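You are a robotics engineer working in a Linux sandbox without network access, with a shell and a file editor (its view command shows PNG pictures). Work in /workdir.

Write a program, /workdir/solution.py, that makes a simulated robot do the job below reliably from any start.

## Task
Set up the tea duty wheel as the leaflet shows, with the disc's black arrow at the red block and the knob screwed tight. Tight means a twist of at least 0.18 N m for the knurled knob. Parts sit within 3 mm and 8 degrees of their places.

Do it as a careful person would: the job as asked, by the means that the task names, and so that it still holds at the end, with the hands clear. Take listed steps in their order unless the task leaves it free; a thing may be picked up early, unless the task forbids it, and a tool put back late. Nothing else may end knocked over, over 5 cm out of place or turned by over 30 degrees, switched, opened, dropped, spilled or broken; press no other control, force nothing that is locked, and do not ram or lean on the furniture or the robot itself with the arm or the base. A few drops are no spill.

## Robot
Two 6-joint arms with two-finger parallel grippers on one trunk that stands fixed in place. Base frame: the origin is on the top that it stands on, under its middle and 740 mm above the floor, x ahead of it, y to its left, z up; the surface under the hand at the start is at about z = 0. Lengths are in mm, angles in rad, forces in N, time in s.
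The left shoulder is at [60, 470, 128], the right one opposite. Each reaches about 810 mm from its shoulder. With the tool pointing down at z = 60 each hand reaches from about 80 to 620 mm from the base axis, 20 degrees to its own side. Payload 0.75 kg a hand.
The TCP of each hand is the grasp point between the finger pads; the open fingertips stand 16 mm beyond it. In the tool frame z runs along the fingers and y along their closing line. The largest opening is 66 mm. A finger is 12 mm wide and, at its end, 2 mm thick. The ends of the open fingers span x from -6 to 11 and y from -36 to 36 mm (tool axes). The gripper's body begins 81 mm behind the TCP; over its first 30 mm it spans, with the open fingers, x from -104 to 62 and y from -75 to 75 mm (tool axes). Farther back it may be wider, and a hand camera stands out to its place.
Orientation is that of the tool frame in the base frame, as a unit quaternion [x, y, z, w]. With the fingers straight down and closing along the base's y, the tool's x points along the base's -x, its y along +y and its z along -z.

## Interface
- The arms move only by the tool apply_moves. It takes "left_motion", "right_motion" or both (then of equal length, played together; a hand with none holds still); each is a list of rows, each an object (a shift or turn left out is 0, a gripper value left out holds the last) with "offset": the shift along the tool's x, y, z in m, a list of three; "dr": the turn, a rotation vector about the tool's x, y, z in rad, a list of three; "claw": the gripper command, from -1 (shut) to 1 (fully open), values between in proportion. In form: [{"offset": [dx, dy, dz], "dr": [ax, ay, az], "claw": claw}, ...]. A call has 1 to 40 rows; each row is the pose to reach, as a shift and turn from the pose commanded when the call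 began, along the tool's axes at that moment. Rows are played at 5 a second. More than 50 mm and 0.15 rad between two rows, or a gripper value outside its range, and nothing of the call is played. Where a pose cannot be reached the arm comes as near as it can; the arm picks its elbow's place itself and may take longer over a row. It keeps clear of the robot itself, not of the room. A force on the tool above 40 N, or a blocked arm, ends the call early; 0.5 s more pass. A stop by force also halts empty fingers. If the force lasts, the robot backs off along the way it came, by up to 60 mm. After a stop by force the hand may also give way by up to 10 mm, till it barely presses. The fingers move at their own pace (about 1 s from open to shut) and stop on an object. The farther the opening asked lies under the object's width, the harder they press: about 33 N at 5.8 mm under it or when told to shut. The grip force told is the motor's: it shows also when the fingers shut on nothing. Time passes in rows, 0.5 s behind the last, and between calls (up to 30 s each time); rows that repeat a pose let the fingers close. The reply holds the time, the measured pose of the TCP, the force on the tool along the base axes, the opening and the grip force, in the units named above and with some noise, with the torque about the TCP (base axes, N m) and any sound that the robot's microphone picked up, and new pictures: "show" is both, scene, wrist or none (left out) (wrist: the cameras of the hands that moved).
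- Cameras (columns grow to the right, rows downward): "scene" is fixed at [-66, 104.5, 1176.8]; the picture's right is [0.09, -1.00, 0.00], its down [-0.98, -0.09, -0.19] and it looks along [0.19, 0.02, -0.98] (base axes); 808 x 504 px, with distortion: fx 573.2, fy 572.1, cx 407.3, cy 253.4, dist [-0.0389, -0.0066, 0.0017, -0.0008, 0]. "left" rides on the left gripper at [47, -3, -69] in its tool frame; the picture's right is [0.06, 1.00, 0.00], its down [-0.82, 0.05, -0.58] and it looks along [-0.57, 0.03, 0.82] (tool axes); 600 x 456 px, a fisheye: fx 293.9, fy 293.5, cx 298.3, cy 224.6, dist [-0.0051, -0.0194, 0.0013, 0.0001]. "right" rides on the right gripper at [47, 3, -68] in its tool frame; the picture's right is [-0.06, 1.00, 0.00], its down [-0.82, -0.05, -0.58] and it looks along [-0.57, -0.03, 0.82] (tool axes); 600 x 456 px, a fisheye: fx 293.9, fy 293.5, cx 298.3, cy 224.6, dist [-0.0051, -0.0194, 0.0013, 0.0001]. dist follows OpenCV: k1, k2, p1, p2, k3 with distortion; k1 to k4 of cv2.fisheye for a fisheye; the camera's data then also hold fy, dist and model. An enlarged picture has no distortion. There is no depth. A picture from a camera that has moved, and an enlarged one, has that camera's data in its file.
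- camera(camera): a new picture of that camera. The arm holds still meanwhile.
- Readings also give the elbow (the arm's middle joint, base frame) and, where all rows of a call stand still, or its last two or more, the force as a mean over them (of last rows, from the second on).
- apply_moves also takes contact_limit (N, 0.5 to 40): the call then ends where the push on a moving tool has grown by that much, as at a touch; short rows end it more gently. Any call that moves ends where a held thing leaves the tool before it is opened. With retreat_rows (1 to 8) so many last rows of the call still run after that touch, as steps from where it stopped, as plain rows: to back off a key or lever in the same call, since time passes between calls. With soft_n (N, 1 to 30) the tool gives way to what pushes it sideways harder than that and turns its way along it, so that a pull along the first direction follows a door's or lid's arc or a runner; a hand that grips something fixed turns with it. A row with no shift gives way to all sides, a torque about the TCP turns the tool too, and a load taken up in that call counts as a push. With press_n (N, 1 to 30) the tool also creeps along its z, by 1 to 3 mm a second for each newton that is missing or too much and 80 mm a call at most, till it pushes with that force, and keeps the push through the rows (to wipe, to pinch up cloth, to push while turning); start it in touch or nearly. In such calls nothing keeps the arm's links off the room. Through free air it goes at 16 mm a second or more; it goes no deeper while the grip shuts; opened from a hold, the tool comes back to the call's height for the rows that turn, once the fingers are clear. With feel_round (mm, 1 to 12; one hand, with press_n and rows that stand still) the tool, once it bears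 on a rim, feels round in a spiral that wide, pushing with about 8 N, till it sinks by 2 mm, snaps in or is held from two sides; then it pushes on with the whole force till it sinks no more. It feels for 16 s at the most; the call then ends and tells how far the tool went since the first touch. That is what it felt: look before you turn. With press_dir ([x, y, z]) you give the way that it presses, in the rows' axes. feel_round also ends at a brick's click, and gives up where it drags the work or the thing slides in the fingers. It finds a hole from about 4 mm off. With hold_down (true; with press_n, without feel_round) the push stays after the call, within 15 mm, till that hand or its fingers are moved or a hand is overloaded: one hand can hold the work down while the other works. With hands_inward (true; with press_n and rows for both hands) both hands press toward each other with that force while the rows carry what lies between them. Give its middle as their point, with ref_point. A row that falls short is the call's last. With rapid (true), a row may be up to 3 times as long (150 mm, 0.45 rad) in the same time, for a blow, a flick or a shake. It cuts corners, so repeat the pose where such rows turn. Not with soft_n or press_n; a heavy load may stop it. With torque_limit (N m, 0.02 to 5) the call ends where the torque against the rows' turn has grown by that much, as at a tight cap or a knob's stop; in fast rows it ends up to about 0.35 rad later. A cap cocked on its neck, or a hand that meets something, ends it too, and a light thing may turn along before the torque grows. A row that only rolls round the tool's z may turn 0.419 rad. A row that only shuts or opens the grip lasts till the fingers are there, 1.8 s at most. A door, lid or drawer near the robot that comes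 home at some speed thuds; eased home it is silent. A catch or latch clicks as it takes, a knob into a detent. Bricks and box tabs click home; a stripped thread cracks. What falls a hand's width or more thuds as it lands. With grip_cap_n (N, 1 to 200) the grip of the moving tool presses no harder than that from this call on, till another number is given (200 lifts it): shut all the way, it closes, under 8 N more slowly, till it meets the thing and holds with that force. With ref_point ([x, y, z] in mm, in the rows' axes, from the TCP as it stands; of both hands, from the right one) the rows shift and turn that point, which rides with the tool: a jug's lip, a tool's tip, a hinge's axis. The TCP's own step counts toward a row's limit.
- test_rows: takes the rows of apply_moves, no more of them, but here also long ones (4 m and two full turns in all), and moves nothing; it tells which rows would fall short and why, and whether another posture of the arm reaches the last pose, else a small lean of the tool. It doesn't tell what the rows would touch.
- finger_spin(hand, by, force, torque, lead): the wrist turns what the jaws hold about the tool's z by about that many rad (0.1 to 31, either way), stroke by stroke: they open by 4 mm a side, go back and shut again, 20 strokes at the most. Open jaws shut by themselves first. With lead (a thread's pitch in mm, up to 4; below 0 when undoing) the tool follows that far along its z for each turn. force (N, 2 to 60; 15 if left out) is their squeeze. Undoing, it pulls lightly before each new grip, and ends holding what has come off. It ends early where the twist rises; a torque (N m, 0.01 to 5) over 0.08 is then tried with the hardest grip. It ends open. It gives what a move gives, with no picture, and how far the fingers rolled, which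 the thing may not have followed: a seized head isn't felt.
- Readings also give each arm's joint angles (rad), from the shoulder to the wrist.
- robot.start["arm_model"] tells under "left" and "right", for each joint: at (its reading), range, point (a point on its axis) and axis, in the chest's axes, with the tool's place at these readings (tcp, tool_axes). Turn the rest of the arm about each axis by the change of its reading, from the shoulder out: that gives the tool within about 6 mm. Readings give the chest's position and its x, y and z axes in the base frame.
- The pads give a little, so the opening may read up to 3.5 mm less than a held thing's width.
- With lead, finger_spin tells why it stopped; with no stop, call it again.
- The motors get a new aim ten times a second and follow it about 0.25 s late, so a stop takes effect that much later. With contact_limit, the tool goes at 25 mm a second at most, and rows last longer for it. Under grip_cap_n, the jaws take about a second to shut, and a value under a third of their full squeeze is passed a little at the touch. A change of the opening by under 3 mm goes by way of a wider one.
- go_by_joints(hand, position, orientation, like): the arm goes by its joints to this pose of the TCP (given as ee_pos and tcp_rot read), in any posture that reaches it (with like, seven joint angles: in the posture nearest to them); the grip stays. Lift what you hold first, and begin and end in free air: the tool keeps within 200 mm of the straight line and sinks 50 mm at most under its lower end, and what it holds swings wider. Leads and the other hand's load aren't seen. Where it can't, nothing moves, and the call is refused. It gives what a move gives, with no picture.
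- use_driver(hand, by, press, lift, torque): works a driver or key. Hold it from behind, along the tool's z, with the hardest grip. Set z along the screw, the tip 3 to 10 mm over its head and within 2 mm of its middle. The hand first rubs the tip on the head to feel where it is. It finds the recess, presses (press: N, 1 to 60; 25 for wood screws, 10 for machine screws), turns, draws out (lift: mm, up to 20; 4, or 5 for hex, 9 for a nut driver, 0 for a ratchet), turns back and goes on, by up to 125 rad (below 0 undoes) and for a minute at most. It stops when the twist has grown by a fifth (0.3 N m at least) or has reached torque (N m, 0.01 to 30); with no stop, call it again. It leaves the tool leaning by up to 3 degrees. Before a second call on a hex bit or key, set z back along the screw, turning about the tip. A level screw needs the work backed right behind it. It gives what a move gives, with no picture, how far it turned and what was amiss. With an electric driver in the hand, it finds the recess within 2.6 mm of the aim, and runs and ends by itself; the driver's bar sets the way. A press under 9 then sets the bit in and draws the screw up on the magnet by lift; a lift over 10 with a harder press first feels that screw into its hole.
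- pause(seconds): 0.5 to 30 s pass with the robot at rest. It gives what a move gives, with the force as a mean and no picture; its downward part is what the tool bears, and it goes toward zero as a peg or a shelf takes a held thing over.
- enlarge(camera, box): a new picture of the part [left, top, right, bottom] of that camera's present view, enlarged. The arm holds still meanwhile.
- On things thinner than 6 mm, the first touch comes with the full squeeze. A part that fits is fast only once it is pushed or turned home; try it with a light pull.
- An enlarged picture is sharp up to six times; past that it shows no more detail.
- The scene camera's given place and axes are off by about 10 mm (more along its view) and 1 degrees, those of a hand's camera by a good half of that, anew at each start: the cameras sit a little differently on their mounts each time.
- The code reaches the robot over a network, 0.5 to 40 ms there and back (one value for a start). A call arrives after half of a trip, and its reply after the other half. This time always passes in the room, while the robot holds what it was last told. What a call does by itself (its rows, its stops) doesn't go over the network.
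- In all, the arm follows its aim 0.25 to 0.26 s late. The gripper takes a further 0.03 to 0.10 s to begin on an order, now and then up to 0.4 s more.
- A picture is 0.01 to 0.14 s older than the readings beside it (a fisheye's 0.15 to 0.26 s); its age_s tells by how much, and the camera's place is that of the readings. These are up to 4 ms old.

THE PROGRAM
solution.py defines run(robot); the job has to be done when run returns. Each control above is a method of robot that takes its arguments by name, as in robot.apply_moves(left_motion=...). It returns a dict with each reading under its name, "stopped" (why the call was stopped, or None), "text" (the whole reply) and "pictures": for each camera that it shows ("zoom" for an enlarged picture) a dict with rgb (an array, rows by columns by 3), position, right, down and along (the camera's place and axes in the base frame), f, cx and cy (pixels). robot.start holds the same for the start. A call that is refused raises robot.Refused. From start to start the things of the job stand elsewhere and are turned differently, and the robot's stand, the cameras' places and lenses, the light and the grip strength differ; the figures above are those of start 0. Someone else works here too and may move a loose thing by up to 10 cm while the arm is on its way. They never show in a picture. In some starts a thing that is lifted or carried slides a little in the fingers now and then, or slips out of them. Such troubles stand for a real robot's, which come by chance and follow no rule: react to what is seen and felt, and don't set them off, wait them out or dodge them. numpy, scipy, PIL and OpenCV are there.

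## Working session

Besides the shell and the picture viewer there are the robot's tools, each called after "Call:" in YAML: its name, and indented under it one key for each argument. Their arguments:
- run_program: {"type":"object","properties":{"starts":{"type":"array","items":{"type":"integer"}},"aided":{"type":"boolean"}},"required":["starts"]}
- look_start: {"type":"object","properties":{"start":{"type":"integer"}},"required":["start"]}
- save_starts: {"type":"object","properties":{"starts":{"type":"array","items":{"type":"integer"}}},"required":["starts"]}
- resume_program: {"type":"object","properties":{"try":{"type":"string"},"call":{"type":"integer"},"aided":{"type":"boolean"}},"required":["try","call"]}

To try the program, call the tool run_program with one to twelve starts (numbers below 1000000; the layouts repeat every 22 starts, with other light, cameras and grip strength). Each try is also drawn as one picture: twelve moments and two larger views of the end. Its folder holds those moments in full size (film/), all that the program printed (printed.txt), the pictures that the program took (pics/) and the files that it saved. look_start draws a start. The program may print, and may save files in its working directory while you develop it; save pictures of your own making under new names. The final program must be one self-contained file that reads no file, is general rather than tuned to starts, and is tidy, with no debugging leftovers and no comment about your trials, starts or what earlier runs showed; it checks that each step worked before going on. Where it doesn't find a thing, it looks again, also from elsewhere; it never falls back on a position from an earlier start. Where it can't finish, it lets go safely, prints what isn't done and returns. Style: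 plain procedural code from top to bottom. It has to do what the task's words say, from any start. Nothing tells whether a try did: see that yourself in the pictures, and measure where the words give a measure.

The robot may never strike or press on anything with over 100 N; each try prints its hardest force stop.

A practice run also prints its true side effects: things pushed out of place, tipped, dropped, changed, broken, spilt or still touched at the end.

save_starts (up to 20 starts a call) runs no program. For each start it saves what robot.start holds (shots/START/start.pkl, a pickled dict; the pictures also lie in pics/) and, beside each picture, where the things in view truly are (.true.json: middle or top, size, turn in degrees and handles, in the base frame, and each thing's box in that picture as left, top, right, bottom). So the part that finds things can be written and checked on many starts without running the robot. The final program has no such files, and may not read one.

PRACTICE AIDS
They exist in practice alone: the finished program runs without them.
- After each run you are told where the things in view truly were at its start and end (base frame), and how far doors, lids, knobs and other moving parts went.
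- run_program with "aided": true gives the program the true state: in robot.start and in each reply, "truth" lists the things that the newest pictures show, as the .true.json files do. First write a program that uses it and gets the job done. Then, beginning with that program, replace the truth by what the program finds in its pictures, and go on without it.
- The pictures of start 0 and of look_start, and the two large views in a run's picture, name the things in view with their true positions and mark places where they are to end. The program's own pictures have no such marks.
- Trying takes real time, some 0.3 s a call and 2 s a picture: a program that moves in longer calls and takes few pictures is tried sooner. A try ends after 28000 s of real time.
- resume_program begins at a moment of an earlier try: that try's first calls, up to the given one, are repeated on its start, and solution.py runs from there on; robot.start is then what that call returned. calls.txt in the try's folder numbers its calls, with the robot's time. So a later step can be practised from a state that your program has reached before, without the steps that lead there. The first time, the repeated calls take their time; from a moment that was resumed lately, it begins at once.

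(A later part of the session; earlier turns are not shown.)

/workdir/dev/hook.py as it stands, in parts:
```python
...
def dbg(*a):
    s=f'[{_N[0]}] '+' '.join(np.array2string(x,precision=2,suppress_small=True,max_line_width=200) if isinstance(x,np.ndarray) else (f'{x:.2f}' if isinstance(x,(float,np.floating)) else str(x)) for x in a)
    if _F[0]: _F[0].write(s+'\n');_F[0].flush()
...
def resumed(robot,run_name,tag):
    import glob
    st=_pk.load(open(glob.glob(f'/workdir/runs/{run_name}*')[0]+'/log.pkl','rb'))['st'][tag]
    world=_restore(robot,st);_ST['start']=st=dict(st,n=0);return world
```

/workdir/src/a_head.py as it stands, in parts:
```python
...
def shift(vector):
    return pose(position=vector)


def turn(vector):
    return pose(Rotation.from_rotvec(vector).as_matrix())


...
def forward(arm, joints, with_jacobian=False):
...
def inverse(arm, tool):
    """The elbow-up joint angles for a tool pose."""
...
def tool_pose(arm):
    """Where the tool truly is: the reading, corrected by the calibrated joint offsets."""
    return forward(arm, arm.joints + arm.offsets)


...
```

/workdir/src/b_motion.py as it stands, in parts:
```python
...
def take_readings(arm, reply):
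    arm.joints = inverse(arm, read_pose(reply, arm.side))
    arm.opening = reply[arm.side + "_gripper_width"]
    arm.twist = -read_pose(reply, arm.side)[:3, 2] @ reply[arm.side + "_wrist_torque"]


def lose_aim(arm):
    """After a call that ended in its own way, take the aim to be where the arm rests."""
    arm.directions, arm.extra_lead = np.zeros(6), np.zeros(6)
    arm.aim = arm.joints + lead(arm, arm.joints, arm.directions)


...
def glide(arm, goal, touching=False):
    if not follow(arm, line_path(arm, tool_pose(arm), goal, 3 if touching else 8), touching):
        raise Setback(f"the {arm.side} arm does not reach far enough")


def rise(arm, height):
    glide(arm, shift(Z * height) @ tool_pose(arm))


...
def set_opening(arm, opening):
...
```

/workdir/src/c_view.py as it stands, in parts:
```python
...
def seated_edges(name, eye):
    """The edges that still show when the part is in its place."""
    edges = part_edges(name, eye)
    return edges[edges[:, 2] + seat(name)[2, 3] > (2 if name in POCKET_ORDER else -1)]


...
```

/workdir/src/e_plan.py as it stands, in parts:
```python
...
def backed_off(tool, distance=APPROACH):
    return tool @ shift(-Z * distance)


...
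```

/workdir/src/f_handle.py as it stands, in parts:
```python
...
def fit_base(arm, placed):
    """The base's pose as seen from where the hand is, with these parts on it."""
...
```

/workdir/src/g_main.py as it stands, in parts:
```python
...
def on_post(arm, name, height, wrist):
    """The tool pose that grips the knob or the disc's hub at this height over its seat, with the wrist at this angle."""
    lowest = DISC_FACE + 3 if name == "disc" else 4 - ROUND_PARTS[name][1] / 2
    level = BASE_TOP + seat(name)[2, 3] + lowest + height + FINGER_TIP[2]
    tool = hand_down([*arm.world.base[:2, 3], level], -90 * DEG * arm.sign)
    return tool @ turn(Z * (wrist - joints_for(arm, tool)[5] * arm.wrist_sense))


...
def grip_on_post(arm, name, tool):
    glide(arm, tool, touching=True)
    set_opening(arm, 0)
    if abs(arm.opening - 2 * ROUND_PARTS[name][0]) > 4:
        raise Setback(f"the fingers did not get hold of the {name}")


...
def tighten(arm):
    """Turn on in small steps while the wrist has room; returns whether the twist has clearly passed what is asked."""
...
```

Call:
resume_program:
  try: "021_start100"
  call: 700

```text
start 100: the program ran to its end; ended at 1322 s after 132 calls; force stops 0; side effects: none; picture: runs/024_start100/film.png
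truly, at the start (base frame, mm): wheel base middle [215.0, 20.0, 43.0], turned -90.0 degrees; red name block middle [235.0, 204.0, 23.0], turned -65.0 degrees; yellow name block middle [169.0, 313.0, 23.0], turned 99.0 degrees; green name block middle [262.0, 279.0, 23.0], turned 161.0 degrees; blue name block middle [47.0, 190.0, 13.0], turned -23.0 degrees; purple name block middle [248.0, 377.0, 23.0], turned 90.0 degrees; orange name block middle [81.0, 346.0, 17.0], turned 105.0 degrees; black spacer middle [59.0, -251.0, 5.0], turned 65.0 degrees; duty disc middle [274.0, -202.0, 19.0], turned 42.0 degrees; pink washer middle [65.0, -143.0, 5.0], turned 42.0 degrees; knurled knob middle [139.0, -345.0, 19.0], turned -171.0 degrees; tea duty wheel leaflet middle [543.0, 420.0, 133.0], turned -90.0 degrees; teal work board middle [270.0, 20.0, 5.0], turned -90.0 degrees
truly, at the end (base frame, mm): wheel base middle [215.0, 20.0, 43.0], turned -90.0 degrees; red name block middle [137.0, 19.0, 30.0], turned -90.0 degrees; yellow name block middle [176.0, -49.0, 30.0], turned -30.0 degrees; green name block middle [255.0, -49.0, 30.0], turned 30.0 degrees; blue name block middle [294.0, 19.0, 30.0], turned 90.0 degrees; purple name block middle [254.0, 88.0, 30.0], turned 150.0 degrees; orange name block middle [176.0, 88.0, 30.0], turned -150.0 degrees; duty disc middle [215.0, 19.0, 45.0], turned -91.0 degrees; pink washer middle [215.0, 19.0, 58.0], turned 6.0 degrees; knurled knob middle [215.0, 20.0, 71.0], turned -173.0 degrees; teal work board middle [270.0, 20.0, 5.0], turned -90.0 degrees; tea duty wheel leaflet middle [543.0, 420.0, 133.0], turned -90.0 degrees
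calls 132 wall 397 cpu 11
```

```bash
cd /workdir; cat runs/024*/dbg.txt | cut -c1-180
```

```text
[0] /workdir/runs/021_start100
[6]   base [220.42  21.05  25.72] -179.46 0.09 share 0.89 170
[12]   base [220.18  20.91  25.74] -179.35 0.05 share 0.88 168
[12] inspect knob [-0.7  -0.36  0.    0.4  -0.69  8.11] share 0.78 140
[18]   base [220.22  20.94  25.66] -179.35 0.03 share 0.86 148
[24]   base [220.36  21.19  25.84] -179.52 0.06 share 0.87 150
[24] inspect disc [ 0.62  0.32  0.17  0.35  0.08 -0.67] share 0.51 138
[32]   roll 0.00 False q -2.60 [220.48  23.39  99.44] 38.70 twist -0.02 [0.0, [-0.1, 0.08, -0.02], [0.4, 0.8, 2.7]] []
[33]   touch [-0.11  0.13  0.22  0.58 -0.24 -0.99]
[35]   touch [-0.14  0.43  0.1   0.8   0.11 -4.13]
[36]   roll 4.00 False q 1.40 [218.37  21.61  90.56] 23.70 twist 0.04 [31.6, [-0.26, -0.04, 0.04], [-0.3, 0.2, 7.8]] []
[37]   touch [-0.31 -0.14 -0.12  1.99  0.21  0.67]
[39]   roll -3.99 False q -2.59 [220.63  20.12  91.58] 35.80 twist -0.00 [0.1, [-0.19, 0.02, 0.0], [-0.7, -2.7, 0.2]] []
[40]   touch [-0.04  0.28  0.26  0.92  1.3  -1.21]
[42]   touch [ 0.18  0.18  0.    0.11  0.07 -3.94]
[43]   roll 4.00 False q 1.39 [219.67  21.62  90.86] 24.60 twist 0.05 [32.3, [-0.32, 0.03, 0.05], [0.4, 4.3, 11.4]] []
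[44]   touch [-0.33 -0.38 -0.12  0.72  0.54 -0.33]
[46]   roll -3.98 False q -2.59 [221.55  20.33  91.54] 36.50 twist 0.00 [0.0, [-0.15, 0.05, 0.0], [1.2, 0.8, 0.9]] []
[47]   touch [-0.04  0.28  0.    0.36  1.36 -1.7 ]
[49]   touch [ 0.15  0.29 -0.1   0.03  0.   -3.95]
[50]   roll 4.00 False q 1.39 [220.07  21.43  90.27] 25.00 twist 0.02 [31.7, [-0.31, 0.17, 0.01], [0.8, 3.7, 7.8]] []
[51]   touch [-0.39  0.19 -0.23  0.14  0.44 -0.64]
[53]   roll -3.99 False q -2.60 [221.14  20.53  89.91] 36.80 twist -0.01 [0.1, [0.12, -0.01, -0.01], [-2.6, -6.1, -1.2]] []
[54]   touch [ 0.17 -0.01 -0.14  0.33  0.95 -0.89]
[56]   touch [ 0.18  0.54  0.    0.02 -0.02 -3.97]
[57]   roll 4.00 False q 1.39 [219.17  22.03  88.49] 23.70 twist 0.05 [32.1, [-0.06, 0.06, 0.05], [-0.3, -2.1, 6.4]] []
[58]   touch [-0.44 -0.25 -0.12  1.27  0.86  0.47]
[60]   roll -3.98 False q -2.60 [221.24  20.43  89.72] 35.80 twist -0.00 [0.0, [-0.03, -0.04, 0.0], [-0.8, -1.4, -0.1]] []
[61]   touch [ 0.14  0.1   0.12  0.34  1.09 -1.39]
[63]   touch [ 0.25  0.32  0.11 -0.04  0.07 -3.96]
[64]   roll 4.00 False q 1.38 [219.79  21.83  88.01] 24.00 twist 0.04 [31.8, [-0.09, -0.06, 0.04], [-1.9, -2.4, 4.8]] []
[65]   touch [-0.3  -0.05 -0.12  0.62  0.77  0.09]
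[67]   roll -3.98 False q -2.60 [221.35  21.23  88.04] 35.80 twist -0.02 [0.1, [-0.04, 0.07, -0.02], [1.4, 2.6, 1.2]] []
[68]   touch [ 0.24  0.13  0.23  1.    0.59 -0.6 ]
[70]   touch [ 0.33  0.47  0.01 -0.03  0.08 -3.88]
[71]   roll 4.00 False q 1.39 [219.07  22.03  86.59] 24.00 twist 0.03 [32.1, [-0.09, -0.05, 0.03], [-1.9, -2.9, 5.0]] []
[72]   touch [-0.3  -0.04 -0.    1.36  0.85  0.8 ]
[74]   roll -3.98 False q -2.59 [222.15  19.94  86.69] 35.80 twist 0.01 [0.0, [-0.11, 0.03, 0.01], [1.8, 4.3, 1.5]] []
[75]   touch [ 0.1  -0.15  0.23  0.57  1.14 -0.04]
[77]   touch [ 0.25  0.32  0.11  0.03  0.13 -3.96]
[78]   roll 4.00 False q 1.39 [220.53  21.54  85.09] 24.60 twist -0.00 [32.5, [-0.21, -0.09, 0.0], [1.2, 1.9, 4.7]] []
[79]   touch [-0.28  0.07  0.   -0.11  0.19  1.31]
[81]   roll -3.99 False q -2.59 [220.93  19.94  85.47] 36.80 twist -0.02 [0.1, [-0.12, 0.09, -0.02], [0.0, -1.4, 0.4]] []
[82]   touch [-0.04 -0.09  0.12 -0.57  0.6   0.07]
[84]   touch [ 0.25  0.33 -0.14  0.02  0.15 -3.96]
[85]   roll 4.00 False q 1.39 [221.04  20.84  84.97] 24.60 twist 0.01 [32.1, [0.25, -0.11, 0.01], [-0.9, -1.3, 1.6]] []
[86]   touch [-0.3  -0.04 -0.12 -0.76  0.    0.82]
[88]   roll -3.99 False q -2.59 [220.33  20.64  85.4 ] 36.50 twist -0.01 [0.1, [0.14, 0.02, -0.01], [-1.5, -5.7, -0.9]] []
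[89]   touch [ 0.06 -0.04 -0.13 -0.16  0.42 -0.44]
[91]   touch [ 0.11  0.4   0.   -0.13  0.14 -3.95]
[92]   roll 4.00 False q 1.38 [220.12  20.84  84.37] 23.70 twist 0.08 [32.3, [-0.04, 0.03, 0.08], [0.0, -0.2, 6.5]] []
[93]   touch [-0.42 -0.15 -0.12  0.23 -0.27  0.61]
[95]   roll -3.98 False q -2.59 [221.65  20.54  85.52] 35.80 twist -0.04 [0.0, [-0.04, -0.02, -0.04], [-1.6, -3.8, 0.4]] []
[96]   touch [ 0.14  0.1   0.23  0.87  1.24 -1.25]
[98]   touch [ 0.22  0.43 -0.1   0.02 -0.02 -3.97]
[99] STOPPED apply_moves stopped in row 4 (right hand): the torque grew by the amount asked; the commanded pose is now the measured one
[99]   roll 4.00 True q -2.37 [221.92  21.75  84.73] 23.70 twist -0.13 [32.4, [-0.07, 0.14, -0.13], [-0.5, -1.2, -3.0]] []
[100]   roll 0.10 False q -2.30 [221.92  21.65  84.82] 23.70 twist 0.14 [31.9, [0.18, -0.06, 0.14], [-1.2, -4.4, -2.4]] []
[101]   roll 0.10 False q -2.21 [221.91  21.45  84.8 ] 23.70 twist 0.20 [32.1, [-0.11, -0.15, 0.2], [1.3, 1.5, 1.3]] []
[102]   roll 0.10 False q -2.11 [222.11  21.36  84.8 ] 23.70 twist 0.24 [31.8, [-0.02, -0.18, 0.25], [-0.2, 0.8, -0.2]] []
[103]   roll 0.10 False q -2.02 [222.32  21.26  84.81] 23.70 twist 0.30 [32.2, [-0.05, -0.13, 0.3], [0.8, 0.0, 1.2]] []
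[104]   roll 0.10 False q -1.92 [223.13  21.16  84.81] 24.00 twist 0.27 [31.8, [0.09, -0.2, 0.28], [-0.3, -3.9, -0.6]] []
[105]   roll 0.10 False q -1.82 [224.16  20.86  84.91] 23.70 twist 0.29 [31.9, [-0.07, -0.11, 0.29], [1.6, 1.9, 0.7]] []
[106]   touch [ 0.28 -0.07 -0.23  4.01 -0.2  -0.77]
[108] SCREWED True
[114]   base [220.05  20.52  25.75] -179.35 0.08 share 0.89 172
[120]   base [220.34  20.52  25.42] -179.34 0.05 share 0.92 182
[120] inspect knob [ 0.29 -0.    0.    0.48 -0.43  1.19] share 0.98 177
[126]   base [220.13  20.5   25.55] -179.35 0.10 share 0.95 162
[132]   base [220.53  21.01  25.73] -179.35 0.09 share 0.88 155
[132] inspect disc [ 1.06 -0.69 -1.4   0.34 -0.02 -0.11] share 0.47 129
[132] INSTALLED knob True 8.79
[132] CHECKPOINT knob
[132] True
```

Call:
resume_program:
  try: "021_start98"
  call: 787

```text
start 98: the program ran to its end; ended at 1578 s after 219 calls; force stops 0; side effects: none; picture: runs/025_start98/film.png
truly, at the start (base frame, mm): wheel base middle [215.0, 20.0, 43.0], turned -90.0 degrees; red name block middle [194.0, 193.0, 23.0], turned -111.0 degrees; yellow name block middle [61.0, 208.0, 13.0], turned -164.0 degrees; green name block middle [230.0, 270.0, 23.0], turned -75.0 degrees; blue name block middle [51.0, 125.0, 13.0], turned -158.0 degrees; purple name block middle [166.0, 339.0, 23.0], turned -156.0 degrees; orange name block middle [49.0, 291.0, 13.0], turned -159.0 degrees; black spacer middle [-65.0, -117.0, 5.0], turned -179.0 degrees; duty disc middle [249.0, -213.0, 19.0], turned -107.0 degrees; pink washer middle [149.0, -221.0, 15.0], turned -29.0 degrees; knurled knob middle [117.0, -337.0, 19.0], turned 0.0 degrees; teal work board middle [270.0, 20.0, 5.0], turned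 -90.0 degrees; tea duty wheel leaflet middle [543.0, 420.0, 133.0], turned -90.0 degrees
truly, at the end (base frame, mm): wheel base middle [210.0, 17.0, 43.0], turned -93.0 degrees; red name block middle [131.0, 21.0, 30.0], turned -93.0 degrees; yellow name block middle [167.0, -49.0, 30.0], turned -33.0 degrees; green name block middle [246.0, -54.0, 30.0], turned 26.0 degrees; blue name block middle [289.0, 12.0, 30.0], turned 86.0 degrees; purple name block middle [253.0, 83.0, 30.0], turned 147.0 degrees; orange name block middle [175.0, 87.0, 30.0], turned -153.0 degrees; duty disc middle [210.0, 17.0, 45.0], turned -96.0 degrees; pink washer middle [210.0, 17.0, 58.0], turned -27.0 degrees; knurled knob middle [210.0, 17.0, 71.0], turned -51.0 degrees; teal work board middle [270.0, 19.0, 5.0], turned -90.0 degrees
calls 219 wall 761 cpu 20
```

```bash
cd /workdir; cat runs/025*/dbg.txt | grep -v "touch\|roll -[34]\|  base" | cut -c1-180; for s in runs/021_*; do grep -m1 -h "roll 4.00" $s/dbg.txt | sed 's/.*\] [0-9.]* \[\([0-9.]*\),.*/\1/'; done | tr '\n' ' '
```

```text
[0] /workdir/runs/021_start98
[12] inspect knob [ 5.85  2.71  0.   -0.32  0.82  7.91] share 0.68 122
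[23] fit_part knob 0.94 169 [216.83  20.64  79.59] near [218.05  21.43  78.82] tilt 0.21 3.15
[23] CHECKPOINT knob_put
[35] inspect knob [ 0.77 -0.67  0.    0.38  0.27  8.29] share 0.83 150
[47] inspect disc [ 0.06  0.42 -0.2  -0.16  0.4  -0.75] share 0.43 126
[53]   roll 0.01 False q 2.59 [217.26  21.7   98.29] 38.90 twist -0.01 [0.1, [0.2, 0.02, -0.01], [0.5, 0.6, 1.6]] []
[57]   roll 4.00 False q -1.40 [216.59  20.57  90.57] 23.90 twist 0.11 [22.3, [0.24, 0.22, 0.11], [0.2, -0.7, 8.2]] []
[64]   roll 4.00 False q -1.39 [216.89  20.56  87.08] 24.80 twist 0.07 [21.9, [0.18, 0.13, 0.07], [0.4, -3.1, 6.6]] []
[71]   roll 4.00 False q -1.39 [216.89  20.56  88.08] 24.80 twist 0.04 [22.0, [0.15, 0.19, 0.04], [-0.7, 0.4, 7.3]] []
[78]   roll 4.00 False q -1.39 [217.2   20.35  84.98] 23.90 twist 0.02 [21.8, [0.27, -0.01, 0.02], [0.7, 0.1, 8.6]] []
[85] STOPPED apply_moves stopped in row 6 (left hand): the torque grew by the amount asked; the commanded pose is now the measured one
[85]   roll 4.00 True q 1.99 [210.3   18.94  90.98] 23.20 twist -0.05 [21.6, [-0.02, 0.02, -0.05], [0.4, -1.0, -0.2]] []
[86]   roll 0.10 False q 1.92 [209.99  19.34  90.88] 23.20 twist 0.04 [21.6, [-0.27, -0.11, 0.04], [-0.7, 4.3, -1.9]] []
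[87]   roll 0.10 False q 1.82 [209.99  20.04  90.98] 23.20 twist 0.11 [22.1, [0.03, 0.06, 0.11], [0.7, -2.1, 4.4]] []
[88]   roll 0.10 False q 1.72 [209.59  20.54  90.98] 23.20 twist 0.08 [22.1, [-0.11, 0.0, 0.08], [-1.4, 4.3, 1.2]] []
[89]   roll 0.10 False q 1.62 [209.38  20.93  90.89] 23.20 twist 0.02 [22.1, [-0.18, 0.0, 0.02], [-3.6, 8.5, -0.4]] []
[90]   roll 0.10 False q 1.52 [209.08  21.33  90.79] 23.20 twist 0.04 [22.3, [0.36, 0.06, 0.04], [-0.7, -0.2, 7.0]] []
[91]   roll 0.10 False q 1.42 [208.97  22.13  90.69] 23.20 twist 0.10 [22.3, [0.25, 0.02, 0.1], [-1.5, 3.1, 5.7]] []
[92]   roll 0.10 False q 1.32 [208.97  22.62  90.7 ] 23.20 twist 0.08 [22.4, [0.15, 0.02, 0.08], [-1.4, 5.5, 4.6]] []
[93]   roll 0.10 False q 1.21 [209.07  23.22  90.9 ] 23.20 twist 0.04 [22.1, [-0.08, 0.01, 0.04], [-3.3, 9.0, 1.0]] []
[94]   roll 0.10 False q 1.12 [209.16  23.73  90.9 ] 23.20 twist 0.12 [21.6, [-0.03, 0.05, 0.12], [-2.9, 11.2, 0.3]] []
[95]   roll 0.10 False q 1.02 [209.36  24.33  90.6 ] 23.20 twist 0.12 [22.1, [0.27, 0.15, 0.12], [-2.7, 3.9, 8.7]] []
[96]   roll 0.10 False q 0.93 [209.66  24.73  90.6 ] 23.20 twist 0.10 [21.9, [0.26, 0.16, 0.1], [-2.2, 7.6, 4.5]] []
[97]   roll 0.10 False q 0.83 [210.36  24.93  90.69] 23.20 twist 0.14 [21.8, [0.26, 0.13, 0.14], [-2.8, 7.2, 7.1]] []
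[98]   roll 0.10 False q 0.71 [210.85  25.33  90.9 ] 23.20 twist 0.12 [22.0, [0.05, -0.12, 0.12], [-3.4, 12.1, 4.2]] []
[99]   roll 0.10 False q 0.62 [211.55  25.64  90.9 ] 23.20 twist 0.08 [21.9, [0.18, -0.02, 0.08], [-4.5, 12.6, 2.0]] []
[100]   roll 0.10 False q 0.51 [212.25  25.93  90.5 ] 23.20 twist 0.07 [22.0, [0.28, -0.03, 0.07], [-3.2, 11.7, 2.1]] []
[101]   roll 0.10 False q 0.42 [212.95  26.04  90.49] 23.20 twist 0.07 [21.6, [0.32, -0.06, 0.07], [-2.6, 10.9, 2.8]] []
[102]   roll 0.10 False q 0.31 [213.45  26.24  90.59] 23.20 twist 0.04 [21.4, [0.35, -0.05, 0.04], [-1.1, 7.6, 4.7]] []
[103]   roll 0.10 False q 0.21 [213.95  26.44  90.49] 23.20 twist 0.06 [22.0, [0.31, -0.03, 0.06], [-2.1, 10.0, 4.0]] []
[104]   roll 0.10 False q 0.11 [214.65  26.45  90.59] 23.20 twist 0.01 [21.9, [0.28, 0.01, 0.01], [-2.4, 11.1, 2.8]] []
[105]   roll 0.10 False q 0.01 [215.55  26.15  90.59] 23.20 twist 0.03 [21.9, [0.22, -0.02, 0.03], [-1.2, 11.1, 0.8]] []
[106]   roll 0.10 False q -0.09 [215.95  26.45  90.69] 23.20 twist 0.01 [22.2, [0.29, 0.07, 0.01], [-0.6, 10.0, 0.4]] []
[107]   roll 0.10 False q -0.19 [216.65  26.35  90.49] 23.20 twist 0.02 [22.0, [0.29, 0.06, 0.02], [0.6, 6.1, 5.6]] []
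[108]   roll 0.10 False q -0.29 [217.25  26.66  90.29] 23.20 twist 0.02 [21.5, [0.26, 0.08, 0.02], [-0.7, 8.0, 4.9]] []
[109]   roll 0.10 False q -0.39 [217.85  26.16  90.18] 23.20 twist 0.01 [22.1, [0.3, 0.1, 0.01], [1.8, 3.4, 7.4]] []
[110]   roll 0.10 False q -0.49 [218.35  25.96  90.28] 23.20 twist 0.04 [21.9, [-0.18, 0.0, 0.04], [-1.6, 12.3, -2.2]] []
[111]   roll 0.10 False q -0.59 [219.25  25.67  90.38] 23.20 twist 0.03 [21.7, [0.08, -0.03, 0.03], [-0.5, 10.7, -1.9]] []
[112]   roll 0.10 False q -0.69 [219.76  25.37  90.38] 23.20 twist 0.07 [21.8, [-0.07, 0.13, 0.07], [-1.9, 11.2, -2.5]] []
[113]   roll 0.10 False q -0.79 [220.16  25.07  90.28] 23.20 twist 0.01 [22.1, [0.29, 0.08, 0.01], [2.0, 4.7, 0.7]] []
[114]   roll 0.10 False q -0.88 [220.56  24.78  90.17] 23.20 twist 0.06 [22.1, [0.2, 0.21, 0.06], [0.9, 3.4, 0.2]] []
[115]   roll 0.10 False q -0.98 [221.07  24.68  90.07] 23.20 twist 0.04 [22.1, [-0.14, -0.08, 0.04], [0.1, 8.5, -4.7]] []
[116]   roll 0.10 False q -1.09 [221.17  24.18  90.07] 23.20 twist 0.06 [21.8, [0.07, 0.08, 0.06], [2.4, 2.8, -3.4]] []
[117]   roll 0.10 False q -1.18 [221.37  23.58  90.37] 23.20 twist 0.06 [22.1, [0.02, 0.04, 0.06], [1.8, 4.1, -3.3]] []
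[118]   roll 0.10 False q -1.28 [221.18  22.88  89.97] 23.20 twist 0.07 [21.9, [0.1, 0.03, 0.07], [1.5, 2.8, -3.4]] []
[119]   roll 0.10 False q -1.38 [221.38  22.38  89.97] 23.20 twist 0.05 [22.2, [0.31, 0.08, 0.05], [4.9, -2.4, -0.1]] []
[120]   roll 0.10 False q -1.49 [221.58  21.78  89.97] 23.20 twist 0.09 [21.4, [-0.04, -0.1, 0.09], [1.9, 0.0, -4.6]] []
[121]   roll 0.10 False q -1.59 [220.79  21.58  90.16] 23.20 twist 0.05 [21.8, [-0.1, -0.14, 0.05], [3.1, 0.9, -3.7]] []
[122]   roll 0.10 False q -1.69 [219.89  20.98  90.17] 23.20 twist 0.06 [21.7, [0.34, 0.05, 0.06], [4.3, -6.3, 0.7]] []
[123]   roll 0.10 False q -1.79 [219.39  20.77  89.77] 23.20 twist 0.05 [22.2, [-0.12, -0.17, 0.05], [2.1, -0.9, -3.9]] []
[124]   roll 0.10 False q -1.88 [218.59  20.57  89.77] 23.20 twist 0.05 [22.3, [-0.2, -0.07, 0.05], [2.1, 0.4, -5.1]] []
[125]   roll 0.10 False q -1.99 [217.49  20.37  90.07] 23.20 twist 0.06 [22.2, [-0.2, -0.14, 0.06], [2.5, 0.3, -5.9]] []
[126]   roll 0.10 False q -2.08 [217.3   19.87  90.07] 23.20 twist 0.10 [21.9, [0.11, 0.07, 0.1], [2.4, -3.1, -1.6]] []
[127]   roll 0.10 False q -2.18 [216.8   19.57  90.06] 23.20 twist 0.11 [22.0, [0.11, 0.08, 0.11], [3.4, -4.8, -0.6]] []
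[128]   roll 0.10 False q -2.28 [216.1   19.36  89.96] 23.20 twist 0.04 [22.2, [0.15, 0.08, 0.04], [4.5, -8.3, -0.8]] []
[129]   roll 0.10 False q -2.38 [215.2   19.26  89.97] 23.20 twist 0.08 [22.0, [0.04, -0.01, 0.08], [2.9, -4.1, -1.3]] []
[130]   roll 0.10 False q -2.49 [214.81  18.76  89.97] 23.20 twist 0.07 [21.8, [0.04, -0.03, 0.07], [1.3, -2.2, -2.2]] []
[131]   roll 0.10 False q -2.58 [213.8   18.76  90.07] 23.20 twist 0.07 [22.3, [-0.03, -0.07, 0.07], [1.5, -2.2, -1.7]] []
[132]   roll 0.10 False q -2.69 [213.31  18.36  90.07] 23.20 twist 0.08 [21.7, [0.06, 0.03, 0.08], [0.6, -5.3, -0.8]] []
[135]   roll -5.29 False q 2.59 [215.18  20.86  90.78] 35.60 twist -0.03 [0.9, [-0.11, 0.03, -0.03], [-2.5, 3.4, -0.7]] []
[139]   roll 4.00 False q -1.38 [212.39  20.94  89.07] 23.90 twist 0.03 [22.0, [-0.05, 0.01, 0.03], [-1.5, 4.4, -0.3]] []
[146]   roll 4.00 False q -1.38 [211.7   20.53  89.87] 23.90 twist 0.03 [21.9, [0.07, 0.09, 0.03], [-0.2, 1.5, 1.0]] []
[153]   roll 4.00 False q -1.39 [212.    20.04  90.57] 24.80 twist -0.02 [22.2, [0.14, 0.02, -0.02], [0.7, 0.1, 1.2]] []
[160]   roll 4.00 False q -1.37 [211.9   20.03  89.57] 23.90 twist 0.08 [22.1, [0.11, 0.06, 0.08], [-0.5, 1.8, 2.4]] []
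[167]   roll 4.00 False q -1.37 [211.01  19.24  89.06] 25.00 twist 0.07 [21.5, [0.1, 0.14, 0.07], [0.6, -2.0, 1.6]] []
[174]   roll 4.00 False q -1.38 [211.31  19.53  88.26] 23.90 twist 0.03 [22.1, [-0.02, -0.06, 0.03], [-1.3, 3.1, 0.1]] []
[181] STOPPED apply_moves stopped in row 11 (left hand): the torque grew by the amount asked; the commanded pose is now the measured one
[181]   roll 4.00 True q 1.41 [210.21  18.92  87.87] 23.90 twist -0.12 [22.2, [-0.13, -0.04, -0.12], [-0.6, 3.2, 0.0]] []
[182]   roll 0.10 False q 1.34 [210.31  18.92  87.97] 23.90 twist 0.10 [22.0, [-0.09, -0.07, 0.1], [-0.5, 3.0, -0.2]] []
[183]   roll 0.10 False q 1.25 [210.21  18.92  87.97] 23.90 twist 0.16 [21.8, [0.26, 0.12, 0.16], [-0.2, -1.1, 2.5]] []
[184]   roll 0.10 False q 1.16 [209.91  18.92  87.87] 24.10 twist 0.19 [22.4, [0.22, 0.09, 0.19], [-0.5, -0.3, 3.4]] []
[185]   roll 0.10 False q 1.05 [209.51  19.21  87.57] 24.30 twist 0.23 [22.6, [0.33, 0.04, 0.23], [1.1, -1.9, 3.7]] []
[186]   roll 0.10 False q 0.96 [208.3   19.61  87.67] 24.50 twist 0.20 [22.0, [0.27, 0.06, 0.2], [-0.7, -1.8, 2.9]] []
[187]   roll 0.10 False q 0.85 [207.6   20.21  87.88] 24.10 twist 0.25 [22.0, [0.04, 0.02, 0.25], [-2.1, 2.6, -1.0]] []
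[188]   roll 0.10 False q 0.76 [207.39  21.21  87.48] 23.90 twist 0.22 [22.3, [0.28, 0.14, 0.22], [-1.6, 2.3, 5.1]] []
[189]   roll 0.10 False q 0.65 [206.79  22.    87.58] 23.40 twist 0.21 [21.9, [0.19, -0.06, 0.21], [-2.3, 3.7, 6.4]] []
[190]   roll 0.10 False q 0.56 [206.38  22.6   87.59] 23.20 twist 0.24 [21.6, [0.35, -0.02, 0.24], [-3.0, 4.6, 5.7]] []
[191]   roll 0.10 False q 0.47 [206.38  23.1   87.48] 22.90 twist 0.32 [22.2, [0.11, -0.1, 0.32], [-4.6, 10.4, 0.9]] []
[192]   roll 0.10 False q 0.38 [206.98  23.3   87.49] 22.90 twist 0.46 [21.6, [0.38, 0.08, 0.46], [-2.7, 6.6, 4.7]] []
[195] SCREWED True
[201] hunt_base 0.88 171 [212.02  17.95  25.92] 176.90 0.84
[207] hunt_base 0.82 169 [212.22  18.25  25.67] 176.77 1.06
[207] inspect knob [ 0.86  1.17  0.   -0.38  0.4   1.86] share 0.93 167
[219] inspect disc [-0.2   0.26 -2.88  0.55 -0.02 -0.51] share 0.54 144
[219] INSTALLED knob True 18.18
[219] CHECKPOINT knob
[219] True
32.1 33.3 24.9 32.9 27.9 32.8 33.3 23.4 32.6 22.2 32.8 
```

```bash
cd /workdir
cat > dev/x_tq2.py <<'EOF'
def BODY(robot):
    world=resumed(robot,'021_start98','knob_put');arm=world.active
    take_readings(arm,robot.start);arm.aim=arm.joints.copy();arm.holding=None
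    def truth():
        r=robot.camera(camera=arm.side);T={t['name'].split()[-1]:t for t in r.get('truth',[])}
        return {k:T[k]['yaw'] for k in ('base','knob','washer','disc') if k in T},T['base']['centre'][:2]
    dbg(truth())
    def steps(n,ref=0,size=.1):
        for k in range(n):
            rows=[{'dr':[0,0,size*min(j,3)/3]} for j in range(1,5)]
            r=robot.apply_moves(right_motion=rows,**({'ref_point':[ref,0,0]} if ref else {}));take_readings(arm,r)
            arm.aim=inverse(arm,forward(arm,arm.aim)@shift(X*ref)@turn(Z*size)@shift(-X*ref))
            dbg('   q %.2f'%arm.joints[5],'tw',arm.twist,'open',arm.opening,tool_pose(arm)[:3,3],truth())
    def regrip(x):
        tool=on_post(arm,'knob',0,-2)@shift(-X*x)
        set_opening(arm,38);lose_aim(arm);rise(arm,30)
        world.base=fit_base(arm,world.placed+['knob'])
        tool=on_post(arm,'knob',0,-2)@shift(-X*x)
        glide(arm,backed_off(tool,20));glide(arm,backed_off(tool,5));grip_on_post(arm,'knob',tool)
        glide(arm, shift(-Z * 4) @ tool_pose(arm), touching=True)
        dbg('regrip',x,arm.opening)
    steps(5)
    for x in (0,3,3):
        regrip(x);steps(7,x)
    regrip(0)
    r=robot.finger_spin(hand='right',by=3,force=60,torque=0.4,lead=1.25);take_readings(arm,r);dbg(r['text'][-400:]);dbg(truth())
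    lose_aim(arm);set_opening(arm,38);rise(arm,40)
EOF
./mk dev/x_tq2.py
```

```text
(no output)
```

Call:
resume_program:
  try: "021_start98"
  call: 901
  aided: true

```text
start 98: the program ran to its end; ended at 1497 s after 93 calls; force stops 0; side effects: none; picture: runs/026_start98/film.png
truly, at the start (base frame, mm): wheel base middle [215.0, 20.0, 43.0], turned -90.0 degrees; red name block middle [194.0, 193.0, 23.0], turned -111.0 degrees; yellow name block middle [61.0, 208.0, 13.0], turned -164.0 degrees; green name block middle [230.0, 270.0, 23.0], turned -75.0 degrees; blue name block middle [51.0, 125.0, 13.0], turned -158.0 degrees; purple name block middle [166.0, 339.0, 23.0], turned -156.0 degrees; orange name block middle [49.0, 291.0, 13.0], turned -159.0 degrees; black spacer middle [-65.0, -117.0, 5.0], turned -179.0 degrees; duty disc middle [249.0, -213.0, 19.0], turned -107.0 degrees; pink washer middle [149.0, -221.0, 15.0], turned -29.0 degrees; knurled knob middle [117.0, -337.0, 19.0], turned 0.0 degrees; teal work board middle [270.0, 20.0, 5.0], turned -90.0 degrees; tea duty wheel leaflet middle [543.0, 420.0, 133.0], turned -90.0 degrees
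truly, at the end (base frame, mm): wheel base middle [216.0, 21.0, 43.0], turned -92.0 degrees; red name block middle [136.0, 24.0, 30.0], turned -92.0 degrees; yellow name block middle [174.0, -46.0, 30.0], turned -32.0 degrees; green name block middle [253.0, -49.0, 30.0], turned 27.0 degrees; blue name block middle [294.0, 18.0, 30.0], turned 87.0 degrees; purple name block middle [258.0, 88.0, 30.0], turned 148.0 degrees; orange name block middle [179.0, 91.0, 30.0], turned -153.0 degrees; duty disc middle [216.0, 21.0, 45.0], turned -95.0 degrees; pink washer middle [216.0, 21.0, 58.0], turned -26.0 degrees; knurled knob middle [216.0, 21.0, 71.0], turned -55.0 degrees; teal work board middle [270.0, 20.0, 5.0], turned -90.0 degrees; tea duty wheel leaflet middle [543.0, 420.0, 133.0], turned -90.0 degrees
calls 93 wall 183 cpu 3
```

```bash
cd /workdir; cat runs/026*/dbg.txt | cut -c1-420
```

```text
[1] ({'base': -90.0, 'knob': -28.0, 'washer': -20.0, 'disc': -91.0}, [215.0, 19.0])
[3]    q -1.93 tw 0.17 open 23.90 [217.58  21.26  82.58] ({'base': -90.0, 'knob': -31.0, 'washer': -20.0, 'disc': -91.0}, [215.0, 19.0])
[5]    q -1.83 tw 0.23 open 23.90 [217.67  21.25  82.65] ({'base': -90.0, 'knob': -35.0, 'washer': -21.0, 'disc': -91.0}, [215.0, 19.0])
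[7]    q -1.74 tw 0.30 open 24.10 [218.08  21.15  82.67] ({'base': -90.0, 'knob': -38.0, 'washer': -21.0, 'disc': -91.0}, [215.0, 19.0])
[9]    q -1.63 tw 0.20 open 24.50 [218.98  20.94  82.86] ({'base': -90.0, 'knob': -39.0, 'washer': -21.0, 'disc': -91.0}, [215.0, 19.0])
[11]    q -1.51 tw -0.01 open 24.30 [220.16  19.95  82.86] ({'base': -90.0, 'knob': -40.0, 'washer': -22.0, 'disc': -92.0}, [215.0, 20.0])
[15]   base [217.42  20.86  25.74] 179.62 0.09 share 0.91 132
[18]   touch [-0.19 -0.03 -0.08  0.01 -0.41  0.01]
[20]   touch [-0.   -0.   -0.    0.01 -0.09 -4.  ]
[20] regrip 0 24.80
[22]    q -1.91 tw -0.03 open 24.30 [217.88  21.17  81.9 ] ({'base': -90.0, 'knob': -40.0, 'washer': -22.0, 'disc': -92.0}, [215.0, 20.0])
[24]    q -1.82 tw 0.13 open 23.90 [218.29  21.16  81.7 ] ({'base': -90.0, 'knob': -40.0, 'washer': -22.0, 'disc': -92.0}, [215.0, 20.0])
[26]    q -1.73 tw 0.23 open 23.90 [218.29  21.17  81.4 ] ({'base': -90.0, 'knob': -40.0, 'washer': -22.0, 'disc': -92.0}, [215.0, 20.0])
[28]    q -1.63 tw 0.23 open 24.30 [219.09  20.96  81.19] ({'base': -90.0, 'knob': -41.0, 'washer': -22.0, 'disc': -92.0}, [215.0, 20.0])
[30]    q -1.52 tw 0.10 open 24.50 [220.18  20.35  81.08] ({'base': -90.0, 'knob': -41.0, 'washer': -22.0, 'disc': -92.0}, [215.0, 20.0])
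[32]    q -1.43 tw 0.20 open 23.90 [221.27  19.65  81.06] ({'base': -90.0, 'knob': -41.0, 'washer': -22.0, 'disc': -92.0}, [215.0, 20.0])
[34]    q -1.32 tw 0.15 open 23.40 [222.04  18.34  81.23] ({'base': -90.0, 'knob': -41.0, 'washer': -22.0, 'disc': -92.0}, [215.0, 20.0])
[38]   base [217.14  21.22  25.83] 179.70 0.14 share 0.93 129
[41]   touch [-0.32 -0.16 -0.01 -1.11 -0.03  3.5 ]
[43]   touch [ 0.12 -0.1   0.36  0.24 -0.16 -2.43]
[43] regrip 3 24.80
[45]    q -1.90 tw 0.05 open 24.50 [213.99  21.46  77.01] ({'base': -90.0, 'knob': -41.0, 'washer': -22.0, 'disc': -92.0}, [215.0, 20.0])
[47]    q -1.81 tw 0.04 open 24.10 [214.4   21.65  76.5 ] ({'base': -90.0, 'knob': -41.0, 'washer': -22.0, 'disc': -92.0}, [215.0, 20.0])
[49]    q -1.72 tw 0.16 open 24.10 [215.3   21.65  76.39] ({'base': -90.0, 'knob': -42.0, 'washer': -23.0, 'disc': -92.0}, [215.0, 20.0])
[51]    q -1.62 tw 0.19 open 24.10 [215.5   21.84  76.28] ({'base': -90.0, 'knob': -47.0, 'washer': -23.0, 'disc': -93.0}, [215.0, 20.0])
[53]    q -1.53 tw 0.30 open 24.10 [215.51  22.04  76.09] ({'base': -90.0, 'knob': -50.0, 'washer': -24.0, 'disc': -93.0}, [215.0, 20.0])
[55]    q -1.43 tw 0.21 open 24.70 [215.32  22.65  75.79] ({'base': -90.0, 'knob': -50.0, 'washer': -24.0, 'disc': -93.0}, [215.0, 20.0])
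[57]    q -1.32 tw 0.18 open 24.80 [215.12  22.95  75.4 ] ({'base': -90.0, 'knob': -50.0, 'washer': -24.0, 'disc': -93.0}, [215.0, 20.0])
[61]   base [217.17  21.02  25.54] 179.69 0.12 share 0.91 120
[64]   touch [ 0.02 -0.02  0.08 -0.53 -0.15 -1.1 ]
[66]   touch [ 0.    0.   -0.    0.01 -0.02 -4.  ]
[66] regrip 3 24.80
[68]    q -1.92 tw 0.15 open 25.00 [213.9   21.23  82.78] ({'base': -90.0, 'knob': -50.0, 'washer': -24.0, 'disc': -93.0}, [215.0, 20.0])
[70]    q -1.81 tw 0.10 open 24.80 [213.21  21.63  82.69] ({'base': -90.0, 'knob': -50.0, 'washer': -24.0, 'disc': -93.0}, [215.0, 20.0])
[72]    q -1.69 tw 0.01 open 24.50 [212.21  22.14  82.99] ({'base': -90.0, 'knob': -50.0, 'washer': -24.0, 'disc': -93.0}, [215.0, 20.0])
[74]    q -1.62 tw 0.12 open 23.90 [211.92  22.53  83.  ] ({'base': -90.0, 'knob': -50.0, 'washer': -24.0, 'disc': -93.0}, [215.0, 20.0])
[76]    q -1.53 tw 0.34 open 24.10 [211.23  23.03  83.  ] ({'base': -90.0, 'knob': -50.0, 'washer': -24.0, 'disc': -93.0}, [215.0, 20.0])
[78]    q -1.42 tw 0.23 open 24.50 [210.31  22.85  83.1 ] ({'base': -91.0, 'knob': -51.0, 'washer': -25.0, 'disc': -94.0}, [215.0, 18.0])
[80]    q -1.33 tw 0.24 open 24.80 [209.83  23.86  83.04] ({'base': -91.0, 'knob': -51.0, 'washer': -25.0, 'disc': -94.0}, [215.0, 18.0])
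[84]   base [217.1   19.2   25.77] 178.52 0.14 share 0.92 135
[87]   touch [-0.63 -0.3   0.15 -0.54  1.16  4.31]
[89]   touch [ 0.13 -0.1  -0.34  0.01 -0.08 -3.72]
[89] regrip 0 24.80
[90] 
right_ft_force: [1.8, 3.3, 0.3]
right_mean force: [0.63, 4.02, -0.34]
right_wrist_torque: [-0.15, 0.13, -0.04]
right_gripper_width: 38.9
right_gripper_force: 0.0
right_joint angles: [1.286, 0.616, 0.0, 1.161, -0.045, 1.405, 1.002]
right_elbow: [122.0, -257.0, 339.1]
chest position: [-0.0, -0.1, 127.9]
chest axes: [[1.0, 0.0, 0.0], [0.0, 1.0, 0.0], [0.0, 0.0, 1.0]]
fingers rolled: 3.002
strokes: 2
[91] ({'base': -92.0, 'knob': -55.0, 'washer': -26.0, 'disc': -95.0}, [216.0, 21.0])
```

```bash
cd /workdir; ls; wc -l src/*.py; cat mk
```

```text
dev
mk
pics
py
runs
shots
solution.py
src
start0
  203 src/a_head.py
  201 src/b_motion.py
  415 src/c_view.py
  315 src/d_find.py
  153 src/e_plan.py
  213 src/f_handle.py
  159 src/g_main.py
 1659 total
#!/bin/bash
# ./mk [extra files]: dev build
cd /workdir; cat src/*.py dev/hook.py "$@" > solution.py; python3 -m pyflakes solution.py 2>/dev/null; python3 -c "import ast;ast.parse(open('solution.py').read())"
```

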